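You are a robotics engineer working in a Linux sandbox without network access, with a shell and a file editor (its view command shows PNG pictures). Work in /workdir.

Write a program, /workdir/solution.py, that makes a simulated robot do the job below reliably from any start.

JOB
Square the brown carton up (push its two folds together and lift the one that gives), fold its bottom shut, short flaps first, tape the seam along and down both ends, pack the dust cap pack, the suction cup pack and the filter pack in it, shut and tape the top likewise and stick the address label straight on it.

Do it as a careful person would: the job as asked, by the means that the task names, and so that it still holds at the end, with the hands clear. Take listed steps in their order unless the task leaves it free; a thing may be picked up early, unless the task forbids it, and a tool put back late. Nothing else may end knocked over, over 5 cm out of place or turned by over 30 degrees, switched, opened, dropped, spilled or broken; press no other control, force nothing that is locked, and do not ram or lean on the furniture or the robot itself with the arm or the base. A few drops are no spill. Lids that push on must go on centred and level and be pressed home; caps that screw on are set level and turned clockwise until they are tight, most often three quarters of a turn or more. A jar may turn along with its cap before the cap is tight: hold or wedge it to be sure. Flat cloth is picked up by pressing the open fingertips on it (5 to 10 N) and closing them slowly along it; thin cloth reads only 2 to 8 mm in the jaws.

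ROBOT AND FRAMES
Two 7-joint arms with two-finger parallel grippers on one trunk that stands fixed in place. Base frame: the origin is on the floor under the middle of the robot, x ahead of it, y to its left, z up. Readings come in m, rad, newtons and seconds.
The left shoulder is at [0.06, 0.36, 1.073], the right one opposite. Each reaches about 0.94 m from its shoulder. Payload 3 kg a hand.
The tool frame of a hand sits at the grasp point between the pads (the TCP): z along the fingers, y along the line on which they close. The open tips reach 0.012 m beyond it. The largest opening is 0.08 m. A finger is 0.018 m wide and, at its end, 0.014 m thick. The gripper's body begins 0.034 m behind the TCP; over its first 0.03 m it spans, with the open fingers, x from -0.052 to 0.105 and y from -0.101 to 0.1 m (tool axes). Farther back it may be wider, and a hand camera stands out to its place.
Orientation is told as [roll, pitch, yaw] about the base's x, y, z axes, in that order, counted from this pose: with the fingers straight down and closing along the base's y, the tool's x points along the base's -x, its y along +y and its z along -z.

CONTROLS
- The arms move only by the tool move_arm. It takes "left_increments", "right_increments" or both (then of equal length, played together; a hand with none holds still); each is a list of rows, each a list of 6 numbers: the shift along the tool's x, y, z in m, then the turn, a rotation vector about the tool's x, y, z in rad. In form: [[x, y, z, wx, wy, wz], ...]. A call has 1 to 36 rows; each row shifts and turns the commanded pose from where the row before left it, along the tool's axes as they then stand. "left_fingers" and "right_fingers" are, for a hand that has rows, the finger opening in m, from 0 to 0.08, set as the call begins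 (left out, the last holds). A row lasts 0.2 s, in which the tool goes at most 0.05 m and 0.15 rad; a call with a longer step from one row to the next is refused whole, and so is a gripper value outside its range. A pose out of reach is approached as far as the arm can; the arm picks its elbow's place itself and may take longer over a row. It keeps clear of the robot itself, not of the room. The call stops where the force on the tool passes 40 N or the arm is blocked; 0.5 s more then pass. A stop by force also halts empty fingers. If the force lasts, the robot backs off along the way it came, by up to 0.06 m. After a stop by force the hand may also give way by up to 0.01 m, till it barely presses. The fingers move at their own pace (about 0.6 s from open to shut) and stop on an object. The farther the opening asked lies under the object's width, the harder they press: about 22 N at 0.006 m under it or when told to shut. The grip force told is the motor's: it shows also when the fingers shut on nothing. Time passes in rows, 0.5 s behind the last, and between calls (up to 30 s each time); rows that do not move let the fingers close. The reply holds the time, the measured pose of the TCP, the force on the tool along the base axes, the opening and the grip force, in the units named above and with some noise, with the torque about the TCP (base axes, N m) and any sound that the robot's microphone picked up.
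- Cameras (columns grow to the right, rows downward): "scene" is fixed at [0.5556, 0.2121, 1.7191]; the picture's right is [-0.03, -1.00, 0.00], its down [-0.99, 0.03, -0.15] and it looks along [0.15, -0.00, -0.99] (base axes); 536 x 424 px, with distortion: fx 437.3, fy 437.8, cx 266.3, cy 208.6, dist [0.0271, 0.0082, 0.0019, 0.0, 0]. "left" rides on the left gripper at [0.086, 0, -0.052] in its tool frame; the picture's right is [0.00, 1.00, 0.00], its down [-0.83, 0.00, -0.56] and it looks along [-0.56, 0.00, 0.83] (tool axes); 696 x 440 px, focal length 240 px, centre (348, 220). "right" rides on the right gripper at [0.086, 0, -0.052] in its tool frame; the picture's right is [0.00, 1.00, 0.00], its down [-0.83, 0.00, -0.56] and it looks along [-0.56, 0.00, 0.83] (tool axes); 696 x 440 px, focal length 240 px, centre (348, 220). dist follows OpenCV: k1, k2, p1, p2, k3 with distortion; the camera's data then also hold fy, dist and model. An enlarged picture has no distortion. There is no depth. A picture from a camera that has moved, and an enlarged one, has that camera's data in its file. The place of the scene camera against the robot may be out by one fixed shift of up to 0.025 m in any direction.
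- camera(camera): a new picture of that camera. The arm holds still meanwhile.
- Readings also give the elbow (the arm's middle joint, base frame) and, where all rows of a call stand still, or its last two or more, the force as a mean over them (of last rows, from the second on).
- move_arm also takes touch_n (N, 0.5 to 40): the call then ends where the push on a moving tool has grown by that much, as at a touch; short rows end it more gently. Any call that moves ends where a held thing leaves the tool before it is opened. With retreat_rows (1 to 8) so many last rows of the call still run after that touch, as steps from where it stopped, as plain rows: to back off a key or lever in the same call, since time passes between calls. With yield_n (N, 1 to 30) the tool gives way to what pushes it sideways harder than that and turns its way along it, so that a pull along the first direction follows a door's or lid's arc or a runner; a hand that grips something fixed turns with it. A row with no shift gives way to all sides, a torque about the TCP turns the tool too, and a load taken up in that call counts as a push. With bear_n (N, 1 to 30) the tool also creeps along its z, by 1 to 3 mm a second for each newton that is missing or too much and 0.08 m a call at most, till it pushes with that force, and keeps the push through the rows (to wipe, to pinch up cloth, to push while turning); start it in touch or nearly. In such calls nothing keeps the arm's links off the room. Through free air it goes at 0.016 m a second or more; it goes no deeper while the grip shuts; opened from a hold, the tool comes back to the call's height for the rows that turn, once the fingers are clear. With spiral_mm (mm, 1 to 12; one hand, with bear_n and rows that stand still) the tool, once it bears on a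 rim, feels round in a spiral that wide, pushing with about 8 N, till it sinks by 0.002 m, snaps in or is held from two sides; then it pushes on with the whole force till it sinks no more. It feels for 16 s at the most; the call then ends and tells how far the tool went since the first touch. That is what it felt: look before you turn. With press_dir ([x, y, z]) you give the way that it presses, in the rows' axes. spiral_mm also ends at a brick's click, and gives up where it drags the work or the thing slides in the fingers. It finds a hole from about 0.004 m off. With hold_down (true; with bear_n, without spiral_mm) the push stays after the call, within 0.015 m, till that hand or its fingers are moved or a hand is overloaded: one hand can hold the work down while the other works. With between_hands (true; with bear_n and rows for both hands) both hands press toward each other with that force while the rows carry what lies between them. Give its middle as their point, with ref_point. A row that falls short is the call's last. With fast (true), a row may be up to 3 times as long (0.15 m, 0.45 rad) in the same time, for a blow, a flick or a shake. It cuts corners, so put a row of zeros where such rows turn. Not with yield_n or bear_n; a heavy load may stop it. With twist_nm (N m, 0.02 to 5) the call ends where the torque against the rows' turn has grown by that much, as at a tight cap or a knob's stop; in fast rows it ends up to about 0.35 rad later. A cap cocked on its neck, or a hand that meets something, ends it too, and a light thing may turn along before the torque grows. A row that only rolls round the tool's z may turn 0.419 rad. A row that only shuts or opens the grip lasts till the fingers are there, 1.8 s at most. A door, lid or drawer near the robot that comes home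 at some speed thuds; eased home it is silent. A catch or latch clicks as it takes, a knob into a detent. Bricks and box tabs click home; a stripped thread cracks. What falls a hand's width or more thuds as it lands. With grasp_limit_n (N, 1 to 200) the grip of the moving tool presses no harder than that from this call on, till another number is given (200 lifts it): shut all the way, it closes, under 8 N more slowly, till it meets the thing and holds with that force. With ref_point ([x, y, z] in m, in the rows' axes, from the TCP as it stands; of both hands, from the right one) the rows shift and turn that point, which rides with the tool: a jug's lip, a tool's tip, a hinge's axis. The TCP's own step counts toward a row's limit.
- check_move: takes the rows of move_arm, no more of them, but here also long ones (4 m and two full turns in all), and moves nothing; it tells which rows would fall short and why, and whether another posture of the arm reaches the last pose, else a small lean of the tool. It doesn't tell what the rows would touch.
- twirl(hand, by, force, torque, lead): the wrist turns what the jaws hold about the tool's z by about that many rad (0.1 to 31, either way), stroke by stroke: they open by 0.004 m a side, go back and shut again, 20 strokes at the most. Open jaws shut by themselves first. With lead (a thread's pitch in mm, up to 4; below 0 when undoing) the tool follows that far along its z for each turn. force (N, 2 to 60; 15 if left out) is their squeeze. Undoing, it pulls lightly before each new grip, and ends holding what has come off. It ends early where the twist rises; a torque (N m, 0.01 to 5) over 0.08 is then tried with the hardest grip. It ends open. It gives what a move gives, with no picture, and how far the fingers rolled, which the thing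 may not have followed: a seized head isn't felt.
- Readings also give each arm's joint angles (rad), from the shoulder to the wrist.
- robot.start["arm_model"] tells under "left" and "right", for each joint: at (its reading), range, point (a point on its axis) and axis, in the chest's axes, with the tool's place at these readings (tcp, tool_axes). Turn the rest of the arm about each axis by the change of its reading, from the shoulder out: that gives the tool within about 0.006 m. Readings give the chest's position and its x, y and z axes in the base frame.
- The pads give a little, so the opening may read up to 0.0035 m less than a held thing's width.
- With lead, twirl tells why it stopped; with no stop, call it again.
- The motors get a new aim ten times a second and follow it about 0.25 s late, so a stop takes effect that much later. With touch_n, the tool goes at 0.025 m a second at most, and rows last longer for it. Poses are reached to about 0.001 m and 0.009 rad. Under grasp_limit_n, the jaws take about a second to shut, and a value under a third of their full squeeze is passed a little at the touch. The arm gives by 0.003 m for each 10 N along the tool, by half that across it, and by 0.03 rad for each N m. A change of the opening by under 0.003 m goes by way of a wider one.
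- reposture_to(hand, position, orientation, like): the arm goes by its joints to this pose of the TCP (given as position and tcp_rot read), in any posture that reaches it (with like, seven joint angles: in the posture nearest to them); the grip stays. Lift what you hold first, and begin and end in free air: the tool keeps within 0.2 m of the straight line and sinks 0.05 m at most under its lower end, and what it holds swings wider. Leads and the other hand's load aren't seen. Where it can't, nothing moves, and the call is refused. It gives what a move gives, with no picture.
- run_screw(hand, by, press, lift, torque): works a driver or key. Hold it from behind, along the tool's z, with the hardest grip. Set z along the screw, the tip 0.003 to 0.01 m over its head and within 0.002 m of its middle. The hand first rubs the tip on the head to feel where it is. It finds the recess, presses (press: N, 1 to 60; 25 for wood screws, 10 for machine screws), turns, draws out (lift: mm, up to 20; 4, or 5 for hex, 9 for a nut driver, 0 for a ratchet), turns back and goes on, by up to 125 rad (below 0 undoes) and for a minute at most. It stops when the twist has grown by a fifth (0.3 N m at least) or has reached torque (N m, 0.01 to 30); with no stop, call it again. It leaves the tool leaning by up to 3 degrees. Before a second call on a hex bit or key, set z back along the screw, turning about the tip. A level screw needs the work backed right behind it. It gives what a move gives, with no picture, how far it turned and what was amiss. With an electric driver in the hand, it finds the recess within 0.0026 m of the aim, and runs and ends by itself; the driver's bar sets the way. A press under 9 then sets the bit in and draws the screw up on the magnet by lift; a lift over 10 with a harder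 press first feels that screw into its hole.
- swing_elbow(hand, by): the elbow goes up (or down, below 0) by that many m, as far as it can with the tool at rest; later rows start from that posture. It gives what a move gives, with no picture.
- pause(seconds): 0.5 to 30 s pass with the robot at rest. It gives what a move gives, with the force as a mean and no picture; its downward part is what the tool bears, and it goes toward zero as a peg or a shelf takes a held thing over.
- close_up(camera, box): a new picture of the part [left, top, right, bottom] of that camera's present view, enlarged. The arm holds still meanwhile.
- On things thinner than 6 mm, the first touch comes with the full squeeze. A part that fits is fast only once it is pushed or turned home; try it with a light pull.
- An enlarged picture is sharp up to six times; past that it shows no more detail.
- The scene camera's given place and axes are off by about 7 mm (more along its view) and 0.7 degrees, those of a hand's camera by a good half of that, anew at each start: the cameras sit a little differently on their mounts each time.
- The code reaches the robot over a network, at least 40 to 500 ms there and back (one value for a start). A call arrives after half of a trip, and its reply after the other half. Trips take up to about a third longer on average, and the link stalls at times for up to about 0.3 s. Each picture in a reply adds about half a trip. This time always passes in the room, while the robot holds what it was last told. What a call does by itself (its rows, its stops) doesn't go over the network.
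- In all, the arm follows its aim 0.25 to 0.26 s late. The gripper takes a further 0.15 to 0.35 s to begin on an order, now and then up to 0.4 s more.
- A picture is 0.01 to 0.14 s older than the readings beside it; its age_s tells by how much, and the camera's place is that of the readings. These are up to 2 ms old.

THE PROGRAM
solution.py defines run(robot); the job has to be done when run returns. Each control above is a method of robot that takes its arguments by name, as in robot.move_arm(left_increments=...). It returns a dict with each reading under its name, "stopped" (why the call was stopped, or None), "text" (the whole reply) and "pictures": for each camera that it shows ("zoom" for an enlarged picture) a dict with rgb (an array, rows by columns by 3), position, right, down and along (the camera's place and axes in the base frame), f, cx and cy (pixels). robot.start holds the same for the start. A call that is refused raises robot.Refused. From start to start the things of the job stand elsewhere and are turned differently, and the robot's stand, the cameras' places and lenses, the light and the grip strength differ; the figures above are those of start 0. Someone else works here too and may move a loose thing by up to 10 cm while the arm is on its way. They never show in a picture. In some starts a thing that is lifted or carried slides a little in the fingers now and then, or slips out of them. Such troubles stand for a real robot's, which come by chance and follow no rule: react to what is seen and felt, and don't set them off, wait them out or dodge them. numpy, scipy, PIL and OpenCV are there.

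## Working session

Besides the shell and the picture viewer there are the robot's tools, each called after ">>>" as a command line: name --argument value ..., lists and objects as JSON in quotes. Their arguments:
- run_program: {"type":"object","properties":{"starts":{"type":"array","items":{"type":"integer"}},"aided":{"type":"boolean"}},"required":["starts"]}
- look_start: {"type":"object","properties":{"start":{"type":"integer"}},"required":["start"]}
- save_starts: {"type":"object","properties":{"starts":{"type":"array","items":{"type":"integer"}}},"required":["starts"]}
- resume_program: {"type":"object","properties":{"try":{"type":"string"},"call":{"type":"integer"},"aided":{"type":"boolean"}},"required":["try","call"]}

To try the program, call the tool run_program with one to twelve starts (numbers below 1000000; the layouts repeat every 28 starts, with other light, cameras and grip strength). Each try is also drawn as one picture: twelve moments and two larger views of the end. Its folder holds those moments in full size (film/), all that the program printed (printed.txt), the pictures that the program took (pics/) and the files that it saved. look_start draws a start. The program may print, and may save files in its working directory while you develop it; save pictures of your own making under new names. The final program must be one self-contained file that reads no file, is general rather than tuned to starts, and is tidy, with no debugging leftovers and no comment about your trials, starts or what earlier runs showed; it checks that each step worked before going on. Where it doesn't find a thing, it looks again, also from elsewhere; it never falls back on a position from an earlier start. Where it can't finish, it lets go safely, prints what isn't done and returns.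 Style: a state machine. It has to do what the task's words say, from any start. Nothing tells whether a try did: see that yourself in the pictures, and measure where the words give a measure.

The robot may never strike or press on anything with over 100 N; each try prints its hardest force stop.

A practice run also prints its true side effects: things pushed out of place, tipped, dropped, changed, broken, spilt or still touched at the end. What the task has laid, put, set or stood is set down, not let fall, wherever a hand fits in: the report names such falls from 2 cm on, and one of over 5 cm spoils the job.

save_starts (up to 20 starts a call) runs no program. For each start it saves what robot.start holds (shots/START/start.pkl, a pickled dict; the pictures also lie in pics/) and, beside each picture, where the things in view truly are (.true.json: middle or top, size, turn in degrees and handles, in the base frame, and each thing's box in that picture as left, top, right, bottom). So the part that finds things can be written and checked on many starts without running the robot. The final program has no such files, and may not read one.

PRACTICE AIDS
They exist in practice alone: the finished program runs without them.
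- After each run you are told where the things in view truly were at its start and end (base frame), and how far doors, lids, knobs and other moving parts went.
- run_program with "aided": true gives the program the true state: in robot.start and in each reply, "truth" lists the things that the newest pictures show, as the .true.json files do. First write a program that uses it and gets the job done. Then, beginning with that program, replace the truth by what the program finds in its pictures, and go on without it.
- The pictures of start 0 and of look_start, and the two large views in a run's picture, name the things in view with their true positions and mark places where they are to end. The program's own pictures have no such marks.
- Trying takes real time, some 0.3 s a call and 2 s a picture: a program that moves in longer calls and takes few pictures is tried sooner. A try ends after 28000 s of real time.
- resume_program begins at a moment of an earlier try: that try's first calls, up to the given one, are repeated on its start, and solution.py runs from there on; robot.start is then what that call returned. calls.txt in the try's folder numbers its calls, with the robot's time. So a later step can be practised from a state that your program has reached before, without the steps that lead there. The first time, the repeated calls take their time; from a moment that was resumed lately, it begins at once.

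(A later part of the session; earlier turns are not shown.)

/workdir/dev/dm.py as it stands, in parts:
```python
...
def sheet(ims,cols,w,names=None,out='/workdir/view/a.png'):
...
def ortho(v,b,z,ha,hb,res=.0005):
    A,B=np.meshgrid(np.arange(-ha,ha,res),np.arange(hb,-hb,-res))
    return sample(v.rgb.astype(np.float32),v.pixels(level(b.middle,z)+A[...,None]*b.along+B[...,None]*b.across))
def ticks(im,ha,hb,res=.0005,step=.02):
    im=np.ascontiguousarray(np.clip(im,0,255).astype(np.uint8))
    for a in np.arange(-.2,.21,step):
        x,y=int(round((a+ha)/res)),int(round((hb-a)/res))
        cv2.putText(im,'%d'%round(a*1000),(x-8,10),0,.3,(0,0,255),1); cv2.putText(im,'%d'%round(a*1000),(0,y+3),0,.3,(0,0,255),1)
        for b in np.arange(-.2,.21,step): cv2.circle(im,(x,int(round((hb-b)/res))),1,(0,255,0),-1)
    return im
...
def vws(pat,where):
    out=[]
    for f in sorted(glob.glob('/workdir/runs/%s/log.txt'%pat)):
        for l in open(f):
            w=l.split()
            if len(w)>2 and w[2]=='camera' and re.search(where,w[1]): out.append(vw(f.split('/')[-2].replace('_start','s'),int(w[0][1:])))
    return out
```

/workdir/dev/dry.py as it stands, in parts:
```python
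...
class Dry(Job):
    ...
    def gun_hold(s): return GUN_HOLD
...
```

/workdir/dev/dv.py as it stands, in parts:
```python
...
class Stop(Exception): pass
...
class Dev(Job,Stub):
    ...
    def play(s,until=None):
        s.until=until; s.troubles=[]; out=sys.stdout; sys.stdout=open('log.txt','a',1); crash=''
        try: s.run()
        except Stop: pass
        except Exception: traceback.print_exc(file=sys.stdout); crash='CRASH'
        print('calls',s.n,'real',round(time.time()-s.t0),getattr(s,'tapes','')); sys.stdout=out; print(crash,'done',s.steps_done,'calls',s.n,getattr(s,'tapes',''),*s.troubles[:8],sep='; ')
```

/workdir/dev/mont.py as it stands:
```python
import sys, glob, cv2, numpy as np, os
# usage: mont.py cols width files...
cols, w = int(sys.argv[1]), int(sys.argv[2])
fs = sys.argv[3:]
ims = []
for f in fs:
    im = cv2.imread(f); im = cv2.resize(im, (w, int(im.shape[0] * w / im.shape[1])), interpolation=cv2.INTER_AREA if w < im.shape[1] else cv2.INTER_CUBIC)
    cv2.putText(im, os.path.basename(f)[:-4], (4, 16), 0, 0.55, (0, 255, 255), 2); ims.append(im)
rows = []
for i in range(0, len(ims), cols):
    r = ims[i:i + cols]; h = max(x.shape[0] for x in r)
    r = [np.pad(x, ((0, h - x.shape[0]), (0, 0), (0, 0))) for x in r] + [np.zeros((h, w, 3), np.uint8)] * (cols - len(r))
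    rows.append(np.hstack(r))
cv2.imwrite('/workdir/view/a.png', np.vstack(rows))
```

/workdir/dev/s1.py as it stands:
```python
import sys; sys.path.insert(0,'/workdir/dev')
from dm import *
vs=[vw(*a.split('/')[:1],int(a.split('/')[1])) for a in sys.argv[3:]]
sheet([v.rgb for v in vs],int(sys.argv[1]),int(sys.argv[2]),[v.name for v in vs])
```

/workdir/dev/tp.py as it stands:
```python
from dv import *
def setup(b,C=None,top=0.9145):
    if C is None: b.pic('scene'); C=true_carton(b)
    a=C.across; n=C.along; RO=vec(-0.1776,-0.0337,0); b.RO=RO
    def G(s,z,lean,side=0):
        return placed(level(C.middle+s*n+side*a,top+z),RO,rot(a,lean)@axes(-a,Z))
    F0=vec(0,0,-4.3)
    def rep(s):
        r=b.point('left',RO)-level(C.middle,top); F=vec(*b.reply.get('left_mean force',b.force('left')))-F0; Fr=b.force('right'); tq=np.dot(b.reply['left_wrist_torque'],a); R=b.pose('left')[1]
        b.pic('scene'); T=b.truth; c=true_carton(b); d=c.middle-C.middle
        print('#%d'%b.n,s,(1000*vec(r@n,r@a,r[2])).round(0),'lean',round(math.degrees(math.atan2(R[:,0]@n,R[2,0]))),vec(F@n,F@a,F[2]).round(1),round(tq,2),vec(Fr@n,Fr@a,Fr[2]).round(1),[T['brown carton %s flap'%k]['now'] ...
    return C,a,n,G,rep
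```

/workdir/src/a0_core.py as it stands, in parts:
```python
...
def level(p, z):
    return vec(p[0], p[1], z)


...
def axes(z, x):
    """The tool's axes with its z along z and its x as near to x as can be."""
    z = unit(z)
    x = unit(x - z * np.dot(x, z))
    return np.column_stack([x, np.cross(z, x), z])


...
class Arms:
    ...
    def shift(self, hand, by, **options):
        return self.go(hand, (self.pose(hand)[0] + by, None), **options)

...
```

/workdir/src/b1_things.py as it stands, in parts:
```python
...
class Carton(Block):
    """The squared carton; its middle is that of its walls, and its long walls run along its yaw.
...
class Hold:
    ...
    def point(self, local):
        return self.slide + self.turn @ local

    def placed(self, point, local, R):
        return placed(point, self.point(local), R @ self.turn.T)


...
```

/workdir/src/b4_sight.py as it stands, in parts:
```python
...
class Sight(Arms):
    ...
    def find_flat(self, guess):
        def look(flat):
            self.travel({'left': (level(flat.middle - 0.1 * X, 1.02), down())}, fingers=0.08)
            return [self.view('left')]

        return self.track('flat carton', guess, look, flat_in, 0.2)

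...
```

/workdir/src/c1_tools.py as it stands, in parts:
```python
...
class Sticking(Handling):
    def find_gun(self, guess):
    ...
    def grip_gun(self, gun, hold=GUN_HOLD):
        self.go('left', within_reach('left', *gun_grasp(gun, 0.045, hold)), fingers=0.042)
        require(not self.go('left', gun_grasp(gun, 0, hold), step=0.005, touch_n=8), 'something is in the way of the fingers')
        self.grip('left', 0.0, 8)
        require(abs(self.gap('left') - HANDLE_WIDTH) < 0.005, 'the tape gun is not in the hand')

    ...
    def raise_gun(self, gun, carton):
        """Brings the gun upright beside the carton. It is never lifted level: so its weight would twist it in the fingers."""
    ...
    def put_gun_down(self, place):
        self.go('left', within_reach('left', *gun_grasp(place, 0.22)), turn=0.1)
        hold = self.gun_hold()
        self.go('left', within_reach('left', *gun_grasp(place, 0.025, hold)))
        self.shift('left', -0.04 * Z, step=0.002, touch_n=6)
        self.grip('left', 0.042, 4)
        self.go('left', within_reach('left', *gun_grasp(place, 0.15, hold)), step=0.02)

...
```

View /workdir/view/a.png

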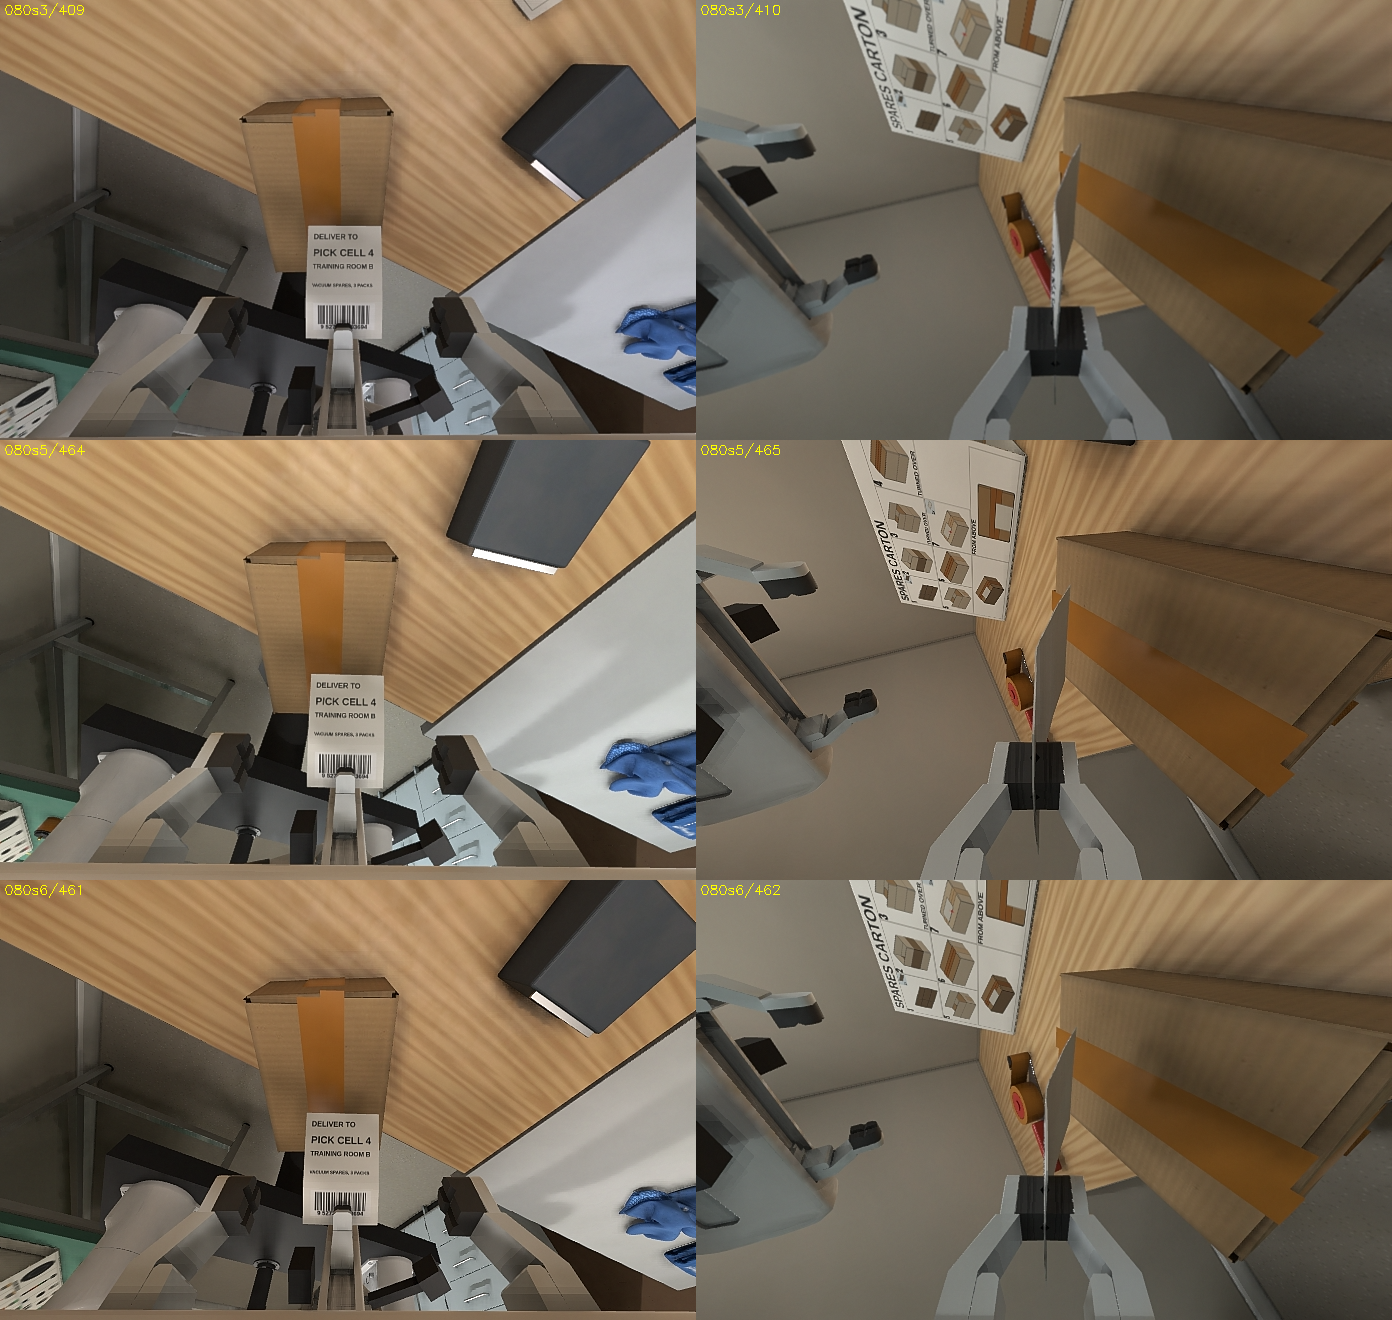

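```bash
cd /workdir; cat > /tmp/a.py <<'E'
import sys; sys.path.insert(0,'/workdir/dev')
from dm import *
vs=vws('080_start[56]','^find_carton')
vs=[v for v in vs if int(v.name.split('/')[1])>478]
sheet([v.rgb for v in vs],2,640,[v.name for v in vs])
E
python3 /tmp/a.py; sed -n '/^#30 /,/^#57 /p' runs/080_start23/log.txt | grep push_open | cut -c1-150 | sed 's/square_carton>push_open//'; grep push_open runs/080_start3/log.txt | tail -12| cut -c1-150 | sed 's/square_carton>push_open//'; grep -n "label" dev/t[12].py dev/tp.py | head
```

```text
#41  L(619 442 773) F(-0.3 0.4 -0.5) g79.6 R(635 70 763) F(-0.3 0.1 -0.6) g39.9
#42  touch=2 L(620 440 761) F(0.1 -0.2 0.1) g79.6
#43  L(620 441 763) F(0.5 -0.1 0.3) g79.6
#44  touch=2 R(634 71 755) F(0.3 -0.9 0.4) g39.9
#45  R(634 71 759) F(-0.7 -0.3 1.0) g39.9
#46  L(621 418 764) F(-0.2 8.4 -0.1) g80.1 R(636 76 758) F(0.5 -9.5 1.2) g40.3
#47  L(620 417 767) F(1.1 8.7 1.1) g80.1 R(636 76 758) F(-0.6 -8.4 0.7) g40.3
#48  L(621 413 774) F(-0.2 12.1 -0.4) g80.1 R(637 75 758) F(-0.2 -9.3 2.7) g40.3
#49  L(620 411 788) F(-0.7 16.6 0.3) g80.2 R(637 73 759) F(0.3 -14.2 3.8) g40.3
#50  L(620 409 800) F(0.0 16.4 2.0) g80.2 R(638 73 758) F(-2.1 -16.4 5.1) g40.3
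#51  L(621 407 814) F(-0.3 20.7 2.6) g80.2 R(638 72 758) F(-1.8 -17.7 4.5) g40.3
#52  L(621 403 826) F(-0.8 15.3 2.4) g80.1 R(638 72 758) F(-0.6 -16.1 3.8) g40.3 {lw=16}
#53  L(622 398 842) F(-0.7 15.6 3.6) g80.1 R(638 72 758) F(0.7 -16.2 4.7) g40.3 {lw=20}
#54  L(622 392 862) F(1.2 11.1 3.5) g80.1 R(638 72 758) F(0.6 -13.5 2.5) g40.3 {lw=26}
#55  L(623 383 885) F(0.5 8.1 4.3) g80.1 R(638 74 759) F(0.7 -11.8 3.0) g40.2 {lw=32}
#56  L(624 365 911) F(-0.7 8.8 5.8) g80.1 R(637 74 758) F(0.4 -10.9 3.4) g40.2 {lw=40}
#57  L(623 352 928) F(-0.3 1.6 0.9) g80.0 R(638 75 760) F(-0.8 -2.1 3.6) g40.2 STOP stopped in row 4 (right hand): the force on
#74  L(634 411 826) F(1.3 19.3 4.4) g79.7 R(636 79 758) F(-2.2 -18.7 3.6) g40.0 {lw=16}
#75  L(634 407 842) F(0.9 16.4 3.6) g79.7 R(636 79 758) F(-1.2 -18.2 4.1) g40.0 {lw=20}
#76  L(634 401 863) F(1.1 11.9 3.8) g79.6 R(636 81 759) F(0.4 -13.5 3.7) g40.0 {lw=26}
#77  L(634 392 884) F(0.8 9.1 2.8) g79.6 R(636 82 759) F(-0.6 -11.8 4.0) g40.0 {lw=32}
#78  L(634 375 910) F(-0.4 7.6 4.6) g79.6 R(635 84 759) F(0.3 -10.7 2.8) g40.0 {lw=40}
#79  L(636 354 934) F(0.5 5.7 3.4) g79.6 R(635 85 758) F(-0.3 -9.0 1.7) g40.0 {lw=49}
#80  L(635 326 954) F(-0.4 3.4 4.0) g79.6 R(635 85 760) F(-0.2 -6.2 2.7) g40.0 {lw=58}
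#81  L(635 297 966) F(1.4 4.6 5.9) g79.6 R(635 85 760) F(0.7 -8.6 4.7) g40.3 {lw=67}
#82  L(634 270 975) F(-0.1 1.9 1.7) g79.6 R(634 87 760) F(-0.1 -5.3 4.4) g39.6 {lw=75}
#83  L(634 247 978) F(-0.2 2.4 4.5) g79.6 R(634 87 760) F(0.5 -3.7 3.1) g39.6 {lw=82}
#84  bear_=8 L(634 246 977) F(-0.8 2.5 6.8) g79.6 R(634 87 760) F(0.3 -4.1 3.5) g39.6
#85  L(634 246 978) F(-0.5 0.9 8.7) g79.6 R(634 -11 874) F(-0.2 0.2 -0.6) g39.6
dev/t1.py:13:    print(s,[(k[:6],(np.array(b[k].get('centre',b[k].get('top')))-a[k].get('centre',a[k].get('top'))).round(3).tolist(),b[k]['yaw']-a[k]['yaw']) for k in ('address label','brown carton inside','filter pack') if k in a and k in b])
dev/t2.py:11:        if ('pack' in t['name'] or 'label' in t['name']) and 'goal' not in t['name'] and 'box' in t:
```

View /workdir/view/a.png

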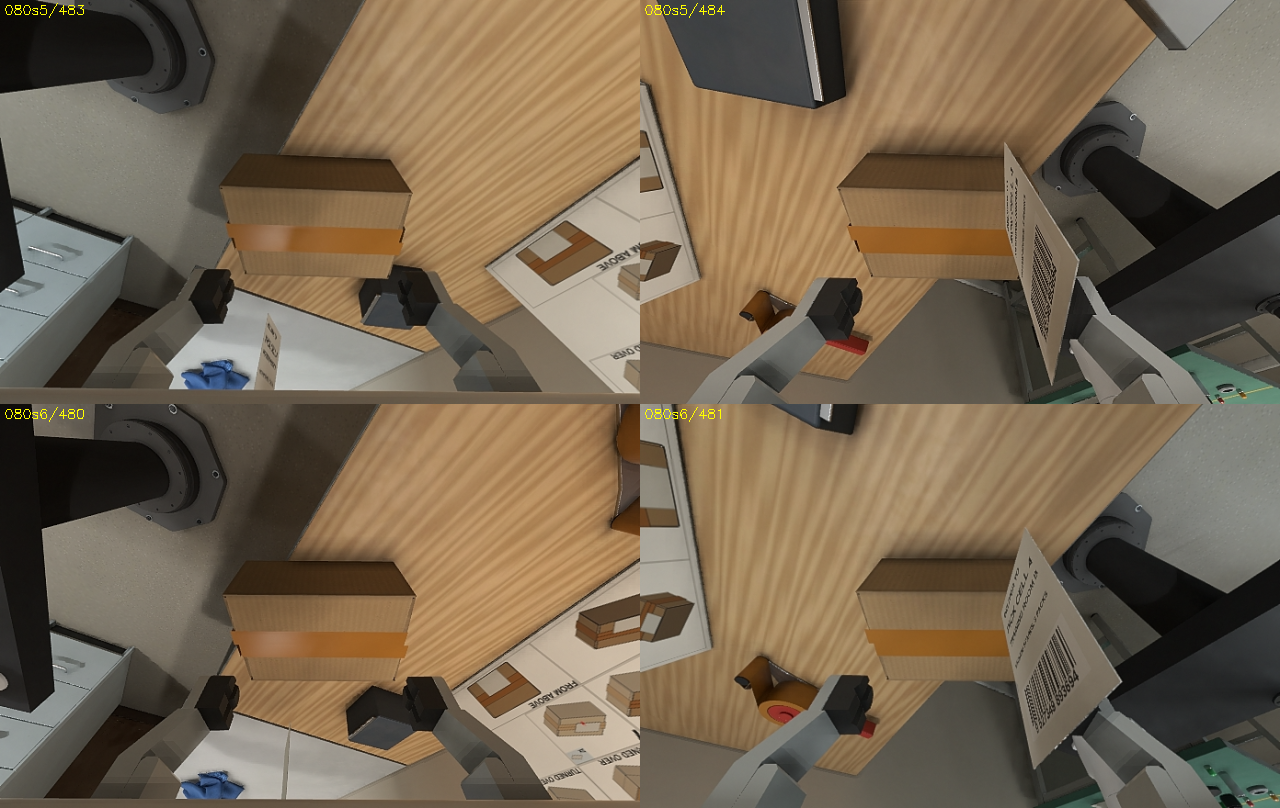

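```bash
cd /workdir; sed -n '/^#84 /,/^#128 /p' runs/080_start23/log.txt | grep -v "travel\|camera" | cut -c1-170 | sed 's/square_carton>//'; python3 dev/s1.py 2 640 080s23/40 080s23/62 080s23/130 080s23/131
```

```text
FIT #84 carton_in  2 [0.627 0.152] 1.7 [0.17] cpu 6.9 guess [ 0.  1. -0.] wall 0.2275 skew -5.7 err [   0.8 -123.9   89.1]
TROUBLE #84 check_square the carton is not to be seen clearly
check_square: the carton is not to be seen clearly
== #84 recover t=216 real=262
== #84 let_go t=216 real=262
== #85 align_carton t=228 real=268
FIT #88 flat_in  1 [0.633 0.276] -86.8 [0.26] cpu 1.3 guess [ 6. -5.  1.] err [7.2 0.6 1.2]
#89 align_carton>drag L(633 250 780) F(-0.2 -0.6 0.3) g79.4
#90 align_carton>drag touch=3 L(633 250 765) F(0.3 0.2 0.3) g79.4 {lw=2}
#91 align_carton>drag bear_=8 L(634 251 765) F(-2.1 0.5 7.4) g79.3
#92 align_carton>drag bear_=8 L(628 264 765) F(1.5 -2.8 8.1) g79.3
#93 align_carton>drag L(626 266 790) F(-0.5 0.0 0.7) g79.7
FIT #95 flat_in  1 [0.627 0.286] -92.1 [0.3] cpu 1.1 guess [ 0. -4. -2.] err [ 3.6 -0.5 -0.1]
== #95 align_carton t=249 real=289
FIT #98 flat_in  1 [0.627 0.286] -92.0 [0.3] cpu 1.3 guess [1. 0. 0.] err [ 4.1 -0.3  0. ]
== #98 clear_packs t=254 real=294
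FIT #101 flat_in  1 [0.627 0.286] -92.1 [0.3] cpu 1.0 guess [-1.  0. -0.] err [ 3.5 -0.1 -0.1]
== #101 square_carton t=259 real=300
#102 push_open L(636 446 772) F(0.3 0.2 -1.2) g79.7 R(620 78 765) F(0.6 -0.3 -0.5) g40.1
#103 push_open touch=2 L(636 443 762) F(-0.1 0.8 0.1) g79.7
#104 push_open L(636 443 763) F(0.5 -0.5 0.5) g79.7
#105 push_open touch=2 R(620 78 755) F(-0.5 -0.5 0.7) g40.1
#106 push_open R(621 79 759) F(0.6 -0.2 0.7) g40.1
#107 push_open L(636 426 765) F(1.5 16.1 -0.4) g80.1 R(622 80 757) F(-1.6 -15.6 0.7) g40.3 {lw=4}
#108 push_open L(636 426 768) F(2.1 16.6 0.4) g80.1 R(622 79 757) F(-2.5 -18.1 0.9) g40.3
#109 push_open L(637 424 777) F(1.9 20.1 0.9) g80.1 R(622 78 757) F(-2.2 -18.3 0.6) g40.3 {lw=6}
#110 push_open L(636 424 789) F(3.2 20.4 1.9) g80.1 R(623 78 757) F(-1.8 -19.6 0.4) g40.3 {lw=9}
#111 push_open L(636 423 803) F(2.2 17.5 2.5) g80.1 R(622 79 757) F(-1.7 -19.1 0.0) g40.4 {lw=13}
#112 push_open L(637 421 816) F(1.4 17.8 3.9) g80.1 R(622 79 757) F(-2.4 -19.8 0.3) g40.4 {lw=16}
#113 push_open L(637 417 828) F(2.8 18.9 6.0) g80.1 R(622 80 757) F(-1.2 -17.4 1.0) g39.9 {lw=21}
#114 push_open L(639 413 844) F(1.7 14.8 5.3) g80.0 R(622 80 757) F(-0.9 -16.2 -0.3) g39.9 {lw=25}
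#115 push_open L(637 407 864) F(1.6 12.1 4.2) g80.0 R(622 81 757) F(-0.3 -14.3 0.3) g39.9 {lw=31}
#116 push_open L(637 397 887) F(1.5 9.8 4.1) g80.0 R(622 82 757) F(-0.5 -11.1 -1.4) g39.9 {lw=37}
#117 push_open L(636 380 913) F(-0.1 6.6 3.7) g80.0 R(621 85 757) F(-0.8 -7.6 -1.6) g40.1 {lw=45}
#118 push_open L(635 359 935) F(0.3 4.6 3.4) g80.0 R(621 86 757) F(-1.4 -5.9 -1.2) g40.1 {lw=54}
#119 push_open L(633 334 953) F(0.1 4.1 3.3) g80.0 R(621 87 757) F(1.0 -4.3 -1.1) g40.1 {lw=62}
#120 push_open L(634 304 966) F(-0.5 2.4 2.7) g80.1 {lw=71}
#121 push_open L(631 275 973) F(1.7 2.1 4.4) g79.6 R(620 88 757) F(1.0 -2.7 -2.3) g40.1 {lw=79}
#122 push_open L(631 252 978) F(0.6 3.2 6.5) g80.1 R(620 88 755) F(1.0 -2.8 -5.3) g40.1 {lw=85}
#123 push_open bear_=8 L(631 252 978) F(-0.5 2.3 7.6) g80.1 R(620 88 755) F(0.1 -2.9 -5.7) g40.1
#124 push_open R(622 44 804) F(0.2 -2.5 3.1) g40.1 STOP stopped in row 3 (left hand): the force on the tool passed its limit a {lw=40}
TROUBLE #124 square_carton stopped in row 3 (left hand): the force on the tool passed its limit at 40 N (the readings are from after the stop); the commanded pose is now 
square_carton: stopped in row 3 (left hand): the force on the tool passed its limit at 40 N (the readings are from after the stop); the commanded pose is now the measured
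== #124 recover t=305 real=342
== #124 let_go t=305 real=342
#125 recover>let_go L(633 258 1020) F(-0.3 -0.9 0.0) g79.3 heard: thud {lw=33}
#126 recover>let_go R(619 34 830) F(-0.2 -0.7 0.3) g52.1
== #127 check_square t=315 real=349Traceback (most recent call last):
  File "/workdir/dev/s1.py", line 3, in <module>
    vs=[vw(*a.split('/')[:1],int(a.split('/')[1])) for a in sys.argv[3:]]
        ~~^^^^^^^^^^^^^^^^^^^^^^^^^^^^^^^^^^^^^^^^
  File "/workdir/dev/dm.py", line 69, in vw
    f=glob.glob('/workdir/runs/%s/v%03d.pkl'%(run.replace('s','_start'),n))[0]; d=pickle.load(open(f,'rb'))
      ~~~~~~~~~~~~~~~~~~~~~~~~~~~~~~~~~~~~~~~~~~~~~~~~~~~~~~~~~~~~~~~~~~~~~^^^
IndexError: list index out of range
```

View /workdir/runs/080_start23/film.png

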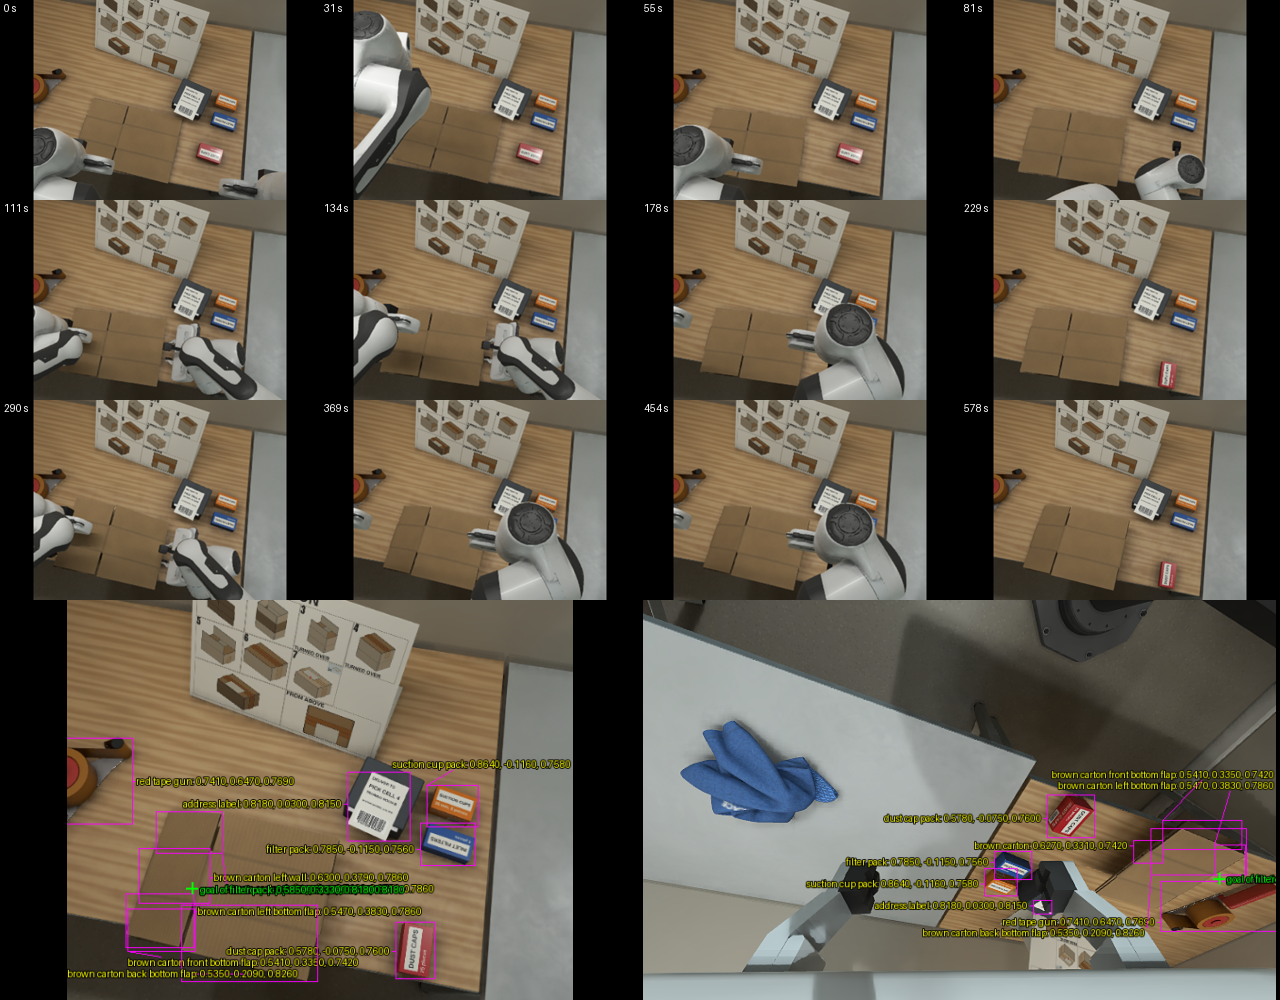

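```bash
cd /workdir; cat > solution.py <<'E'
import sys; sys.path.insert(0,'/workdir/dev')
from dv import *
def run(robot):
    s=robot.start
    for k in s:
        if any(w in k for w in('joint','elbow','force','gap','position')): print(k,s[k])
    robot.close_up(camera='scene',box=[170,170,400,400]); robot.camera(camera='right'); robot.camera(camera='left')
E
sed -n '163,165p' runs/080_start3/calls.txt
```

```text
163 489.8 s move_arm
164 493.8 s move_arm
165 495.8 s move_arm
```

>>> resume_program --try "080_start3" --call 164 --aided true

```text
start 3: the program ran to its end; ended at 478 s after 3 calls; force stops 2, the hardest at 43 N; side effects: spares carton back bottom is still touched; tape gun is still touched; picture: runs/081_start3/film.png
truly, at the start (base frame, m): dust cap pack middle [0.608, 0.06, 0.76], turned -164.0 degrees; brown carton inside top [0.712, 0.36, 0.818], turned -91.0 degrees; suction cup pack middle [0.726, 0.033, 0.758], turned -123.0 degrees; filter pack middle [0.616, -0.065, 0.756], turned -125.0 degrees; address label middle [0.833, -0.049, 0.815], turned -90.0 degrees; label feeder middle [0.859, -0.049, 0.777], turned -90.0 degrees; brown carton front bottom flap middle [0.667, 0.361, 0.742], turned to 0.0 degrees (shut 90.0, open 0.0); brown carton left bottom flap middle [0.672, 0.396, 0.748], turned to 0.0 degrees (shut 90.0, open 0.0); brown carton back bottom flap middle [0.665, 0.211, 0.751], turned to 0.0 degrees (shut 90.0, open 0.0); brown carton right bottom flap middle [0.669, 0.176, 0.744], turned to -0.0 degrees (shut 90.0, open 0.0); brown carton left wall middle [0.754, 0.395, 0.748], turned to 2.0 degrees (shut 90.0, open 0.0); brown carton back wall middle [0.752, 0.21, 0.751], turned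 to 178.0 degrees (shut 90.0, open 0.0); brown carton right wall middle [0.751, 0.174, 0.744], turned to 2.0 degrees (shut 90.0, open 0.0)
truly, at the end (base frame, m): brown carton middle [0.593, 0.29, 0.864], turned -163.0 degrees; dust cap pack middle [0.58, -0.177, 0.76], turned -180.0 degrees; brown carton inside top [0.616, 0.217, 0.906], turned -163.0 degrees; address label middle [0.833, -0.049, 0.815], turned -90.0 degrees; brown carton left bottom flap middle [0.683, 0.239, 0.908], turned to 90.0 degrees (shut 90.0, open 0.0); red tape gun middle [0.488, 0.113, 1.063], turned 76.0 degrees; brown carton back bottom flap middle [0.621, 0.178, 0.912], turned to 90.3 degrees (shut 90.0, open 0.0); brown carton left wall middle [0.72, 0.249, 0.864], turned to 87.7 degrees (shut 90.0, open 0.0); brown carton back wall middle [0.633, 0.142, 0.864], turned to 92.3 degrees (shut 90.0, open 0.0); brown carton front bottom flap middle [0.599, 0.271, 0.945], turned to 31.4 degrees (shut 90.0, open 0.0); label feeder middle [0.859, -0.049, 0.777], turned -90.0 degrees; carton leaflet middle [1.018, 0.299, 0.873], turned -92.0 degrees
truly, parts that move: brown carton front bottom flap turns from 90 (shut) to 0 (open) degrees: 0 at the start, -1.4 to 59 on the way, 31.4 at the end; brown carton left bottom flap turns from 90 (shut) to 0 (open) degrees: 0 at the start, 0 to 115.8 on the way, 90 at the end; brown carton back bottom flap turns from 90 (shut) to 0 (open) degrees: 0 at the start, -1.4 to 90.3 on the way, 90.3 at the end; brown carton right bottom flap turns from 90 (shut) to 0 (open) degrees: -0 at the start, -0 to 120.6 on the way, 90 at the end; brown carton left wall turns from 90 (shut) to 0 (open) degrees: 2 at the start, 2 to 135 on the way, 87.7 at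 the end; brown carton back wall turns from 90 (shut) to 0 (open) degrees: 178 at the start, 45 to 178 on the way, 92.3 at the end; brown carton right wall turns from 90 (shut) to 0 (open) degrees: 2 at the start, 2 to 135 on the way, 87.7 at the end; brown carton left top flap turns from 90 (shut) to 0 (open) degrees: 0 at the start, 0 to 0 on the way, 0 at the end
left_position [0.4997, 0.1199, 1.1018]
left_wrist_force [1.0, 0.1, 4.9]
left_mean force [0.03, -0.41, 6.36]
left_finger_gap 0.0221
left_grip_force 38.2
left_joint angles [0.218, -0.225, 0.026, 2.74, 2.365, 1.33, 0.354]
left_elbow [0.0707, 0.3559, 1.3998]
right_position [0.6872, 0.1873, 0.9282]
right_wrist_force [2.5, -0.3, 13.3]
right_mean force [2.25, 0.35, 13.29]
right_finger_gap 0.0499
right_grip_force 0.1
right_joint angles [0.913, 1.007, -0.513, 1.138, 1.447, 1.044, -1.749]
right_elbow [0.2776, -0.1453, 1.1798]
left joints allow a turn about the tool's z of [4.014, -1.745]
chest position [-0.0004, -0.0002, 1.0731]
```

```bash
cd /workdir; ls runs/081_start3/pics | tail -8; python3 dev/mont.py 2 700 $(ls runs/081_start3/pics/*zoom*.png | tail -1) $(ls runs/081_start3/pics/*right.png | tail -1)
```

```text
204_zoom.json
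204_zoom.png
205_right.json
205_right.png
206_left.json
206_left.png
```

View /workdir/view/a.png

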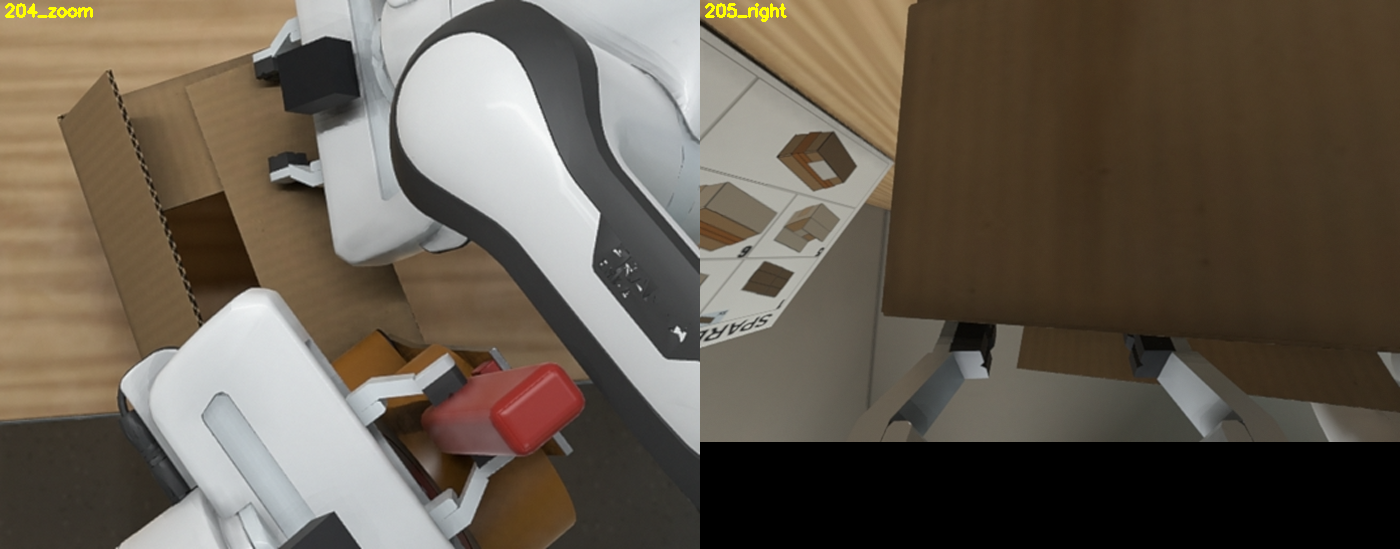

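```bash
cd /workdir; cat > solution.py <<'E'
import sys; sys.path.insert(0,'/workdir/dev')
from dv import *
class T(Dev):
    def clear_packs(s):
        s.carton=C=Carton(s.flat.middle,WORK_YAW,UPRIGHT_SHUT)
        s.gun=s.find_gun(s.gun); s.grip_gun(s.gun); s.gun_in_hand=True; s.raise_gun(s.gun,C); hold=s.gun_hold()
        def gun(a,c,up,lean=10): return hold.placed(level(C.at(a,c),TABLE+0.023+up),ROLLER,rot(C.across,lean)@axes(-C.across,Z))
        def up(): return s.point('left',hold.point(ROLLER))[2]-TABLE-0.023
        def lane(c,plan,a=-0.09):
            print('LANE',c,plan)
            s.go('left',gun(a,c,.05),gun(a,c,.008))
            s.go('left',gun(a,c,-.01),step=.002,touch_n=1)
            for n,l in plan:
                if n>0:
                    s.shift('left',0*Z,hold=8,bear_n=n,press=-Z); a+=l
                    s.go('left',gun(a,c,up()),step=.002,bear_n=n,press=-Z,hold=2)
                else:
                    u=up(); s.go('left',gun(a,c,u-n),gun(a+l,c,u-n),gun(a+l,c,u+.0005),step=.002); a+=l
            s.go('left',gun(a,c,up(),-48),bear_n=3,press=-Z,turn=.05)
            s.go('left',gun(a,c,.06,-48),step=.01)
        lane(-0.075,[(6,.03),(4,.03),(3,.03),(2,.03),(1.2,.03)],-0.095)
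        lane(0.0,[(6,.025),(-.003,.008),(6,.025),(-.003,.02),(6,.025),(-.003,.04),(6,.025)])
        lane(0.075,[(1.5,.03),(2.3,.03),(3,.03),(3.8,.03),(6,.03)],-0.06)
        s.put_gun_down(s.gun); s.gun_in_hand=False
        s.find_flat(s.flat); raise Stop()
def run(robot): T(robot).play()
E
```

```text
(no output)
```

>>> run_program --starts '[3]' --aided true

```text
start 3: the program ran to its end; ended at 275 s after 87 calls; force stops 0; side effects: none; picture: runs/082_start3/film.png
truly, at the start (base frame, m): dust cap pack middle [0.608, 0.06, 0.76], turned -164.0 degrees; brown carton inside top [0.712, 0.36, 0.818], turned -91.0 degrees; suction cup pack middle [0.726, 0.033, 0.758], turned -123.0 degrees; filter pack middle [0.616, -0.065, 0.756], turned -125.0 degrees; address label middle [0.833, -0.049, 0.815], turned -90.0 degrees; label feeder middle [0.859, -0.049, 0.777], turned -90.0 degrees; brown carton front bottom flap middle [0.667, 0.361, 0.742], turned to 0.0 degrees (shut 90.0, open 0.0); brown carton left bottom flap middle [0.672, 0.396, 0.748], turned to 0.0 degrees (shut 90.0, open 0.0); brown carton back bottom flap middle [0.665, 0.211, 0.751], turned to 0.0 degrees (shut 90.0, open 0.0); brown carton right bottom flap middle [0.669, 0.176, 0.744], turned to -0.0 degrees (shut 90.0, open 0.0); brown carton left wall middle [0.754, 0.395, 0.748], turned to 2.0 degrees (shut 90.0, open 0.0); brown carton back wall middle [0.752, 0.21, 0.751], turned to 178.0 degrees (shut 90.0, open 0.0); brown carton right wall middle [0.751, 0.174, 0.744], turned to 2.0 degrees (shut 90.0, open 0.0)
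truly, at the end (base frame, m): dust cap pack middle [0.608, 0.06, 0.76], turned -164.0 degrees; brown carton inside top [0.589, 0.364, 0.818], turned -90.0 degrees; suction cup pack middle [0.726, 0.033, 0.758], turned -123.0 degrees; filter pack middle [0.616, -0.065, 0.756], turned -125.0 degrees; address label middle [0.833, -0.049, 0.815], turned -90.0 degrees; brown carton back bottom flap middle [0.546, 0.214, 0.751], turned to 0.4 degrees (shut 90.0, open 0.0); brown carton front bottom flap middle [0.545, 0.364, 0.742], turned to 0.1 degrees (shut 90.0, open 0.0); brown carton left bottom flap middle [0.549, 0.399, 0.748], turned to 0.2 degrees (shut 90.0, open 0.0); brown carton back wall middle [0.632, 0.215, 0.751], turned to 178.0 degrees (shut 90.0, open 0.0); brown carton right bottom flap middle [0.55, 0.179, 0.744], turned to 0.0 degrees (shut 90.0, open 0.0); brown carton left wall middle [0.631, 0.4, 0.748], turned to 2.0 degrees (shut 90.0, open 0.0); brown carton back top flap middle [0.718, 0.215, 0.751], turned to 0.4 degrees (shut 90.0, open 0.0); brown carton front top flap middle [0.718, 0.365, 0.742], turned to 0.1 degrees (shut 90.0, open 0.0); brown carton left top flap middle [0.714, 0.4, 0.748], turned to 0.2 degrees (shut 90.0, open 0.0); brown carton right top flap middle [0.715, 0.18, 0.744], turned to -0.0 degrees (shut 90.0, open 0.0)
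truly, parts that move: brown carton front bottom flap turns from 90 (shut) to 0 (open) degrees: 0 at the start, 0 to 0.1 on the way, 0.1 at the end; brown carton left bottom flap turns from 90 (shut) to 0 (open) degrees: 0 at the start, 0 to 0.3 on the way, 0.2 at the end; brown carton back bottom flap turns from 90 (shut) to 0 (open) degrees: 0 at the start, 0 to 0.5 on the way, 0.4 at the end; brown carton right bottom flap turns from 90 (shut) to 0 (open) degrees: -0 at the start, -0.1 to 0.1 on the way, 0 at the end; brown carton left wall turns from 90 (shut) to 0 (open) degrees: 2 at the start, 2 to 2 on the way, 2 at the end; brown carton back wall turns from 90 (shut) to 0 (open) degrees: 178 at the start, 178 to 178 on the way, 178 at the end; brown carton right wall turns from 90 (shut) to 0 (open) degrees: 2 at the start, 2 to 2 on the way, 2 at the end; brown carton left top flap turns from 90 (shut) to 0 (open) degrees: 0 at the start, 0 to 0.3 on the way, 0.2 at the end
; done; 0; calls; 87;
```

```bash
cd /workdir; r=$(ls -d runs/* | tail -1); sed -n '/LANE/,$p' $r/log.txt | sed 's/{.*//' | cut -c1-110 | grep -v travel; cat > /tmp/a.py <<E
import sys; sys.path.insert(0,'/workdir/dev')
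from dm import *
v=vws('$(basename $r)','find_flat')[-1]; C=v.d['carton']
sheet([ticks(ortho(v,C,TABLE+.01,.16,.13),.16,.13)],1,640)
E
python3 /tmp/a.py
```

```text
LANE -0.075 [(6, 0.03), (4, 0.03), (3, 0.03), (2, 0.03), (1.2, 0.03)]
#37  L(-95 -75 -19) F(0.2 -0.1 0.4) g21.9 T-0.13
#38  touch=1 L(-96 -73 -26) F(0.2 -0.4 0.5) g21.9 T-0.18
#39  bear_=6 L(-96 -73 -26) F(-0.5 0.2 5.9) g21.9 T-0.10
#40  bear_=6 L(-65 -74 -26) F(-1.0 -0.0 6.5) g21.9 T-0.07
#41  bear_=4 L(-65 -74 -26) F(-0.3 -0.3 4.1) g21.9 T-0.08
#42  bear_=4 L(-34 -74 -25) F(-0.6 -0.3 4.4) g21.9 T-0.12
#43  bear_=3 L(-34 -74 -25) F(-0.6 0.3 7.1) g21.9 T-0.04
#44  bear_=3 L(-5 -75 -25) F(-0.6 -0.1 7.9) g21.9 T-0.01
#45  bear_=2 L(-5 -74 -25) F(-0.6 -0.3 6.3) g21.9 T-0.06
#46  bear_=2 L(27 -73 -24) F(-0.3 -0.1 6.9) g21.9 T-0.02
#47  bear_=1.2 L(26 -74 -24) F(-0.2 -0.1 5.8) g21.9 T-0.08
#48  bear_=1.2 L(55 -74 -24) F(-0.4 -0.2 4.9) g21.9 T-0.06
#49  bear_=3 L(60 -72 -11) F(-3.4 2.3 21.6) g21.9 T-0.20
#50  L(54 -75 26) F(-0.6 -0.9 -1.4) g21.9 T0.10
LANE 0.0 [(6, 0.025), (-0.003, 0.008), (6, 0.025), (-0.003, 0.02), (6, 0.025), (-0.003, 0.04), (6, 0.025)]
#51  L(-89 3 -15) F(-0.8 0.0 0.3) g21.9 T-0.10
#52  touch=1 L(-89 2 -24) F(0.4 -0.3 -0.3) g21.9 T-0.15
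#53  bear_=6 L(-89 1 -25) F(-0.2 0.2 6.5) g21.9 T-0.10
#54  bear_=6 L(-65 3 -24) F(-0.1 0.1 6.6) g21.9 T-0.24
#55  L(-57 1 -24) F(0.1 -0.2 1.2) g21.9 T-0.18
#56  bear_=6 L(-57 0 -24) F(-0.3 0.3 6.1) g21.9 T-0.15
#57  bear_=6 L(-32 1 -24) F(-0.2 0.2 6.8) g21.9 T-0.06
#58  L(-11 3 -24) F(0.3 0.4 1.7) g21.9 T-0.18
#59  bear_=6 L(-11 3 -24) F(-0.0 0.6 6.3) g21.9 T-0.14
#60  bear_=6 L(12 1 -24) F(-0.6 0.3 6.5) g21.9 T-0.02
#61  L(55 0 -24) F(0.5 -0.2 3.3) g21.9 T-0.15
#62  bear_=6 L(55 0 -24) F(0.0 0.1 6.0) g21.9 T-0.15
#63  bear_=6 L(78 0 -24) F(-0.3 -0.2 7.0) g21.9 T-0.09
#64  bear_=3 L(81 3 -9) F(-2.7 3.0 14.4) g21.9 T-0.00
#65  L(76 1 28) F(-0.1 0.6 1.0) g21.9 T0.18
LANE 0.075 [(1.5, 0.03), (2.3, 0.03), (3, 0.03), (3.8, 0.03), (6, 0.03)]
#66  L(-60 77 -15) F(-0.1 0.6 0.4) g21.9 T-0.13
#67  touch=1 L(-60 77 -24) F(-0.6 0.3 1.5) g21.9 T-0.07
#68  bear_=1.5 L(-60 78 -24) F(-0.0 -0.2 1.7) g21.9 T-0.13
#69  bear_=1.5 L(-30 75 -24) F(0.2 -0.3 2.7) g21.9 T-0.10
#70  bear_=2.3 L(-30 76 -24) F(-0.3 -0.1 2.8) g21.9 T-0.12
#71  bear_=2.3 L(1 76 -25) F(-0.0 0.1 3.1) g21.9 T-0.15
#72  bear_=3 L(1 77 -25) F(-0.0 0.1 3.4) g21.9 T-0.11
#73  bear_=3 L(30 77 -25) F(-0.7 -0.1 4.4) g21.9 T-0.08
#74  bear_=3.8 L(30 77 -25) F(-0.6 0.4 7.0) g21.9 T-0.04
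#75  bear_=3.8 L(59 76 -26) F(-0.4 -0.1 7.2) g21.9 T-0.05
#76  bear_=6 L(60 76 -26) F(-0.7 0.5 8.9) g21.9 T0.00
#77  bear_=6 L(90 76 -27) F(-0.9 0.4 9.2) g21.9 T-0.02
#78  bear_=3 L(95 78 -8) F(-4.2 6.9 26.1) g21.9 T-0.42
#79  L(86 75 22) F(0.5 -0.2 0.5) g21.9 T0.10
#80 put_gun_down L(393 158 201) F(0.2 -0.8 -0.4) g21.9 T0.28
#81 put_gun_down>gun_hold camera L(393 158 201) F(0.2 -0.8 -0.4) g21.9 T0.28
FIT #81 handle_in [-1.6  0.   0.5] -13.3  true [-1.6 -1.8  0.1] -12.9
#82 put_gun_down L(389 160 1) F(0.6 -0.6 0.5) g21.9 T0.25
#83 put_gun_down touch=6 L(389 157 -23) F(-0.3 -0.9 1.4) g21.9 T0.28
#84 put_gun_down>grip L(389 156 -23) F(0.0 0.1 4.1) g42.0 T0.00
#85 put_gun_down L(390 157 124) F(-0.0 0.1 4.2) g42.0 T0.02
#87 find_flat>track>look camera
FIT #87 flat_in  1 [0.632 0.287] -90.0 [0.31] cpu 0.8 guess [-1. -1.  1.] err [ 1.  -2.2 -0. ]
calls 87 real 417 
```

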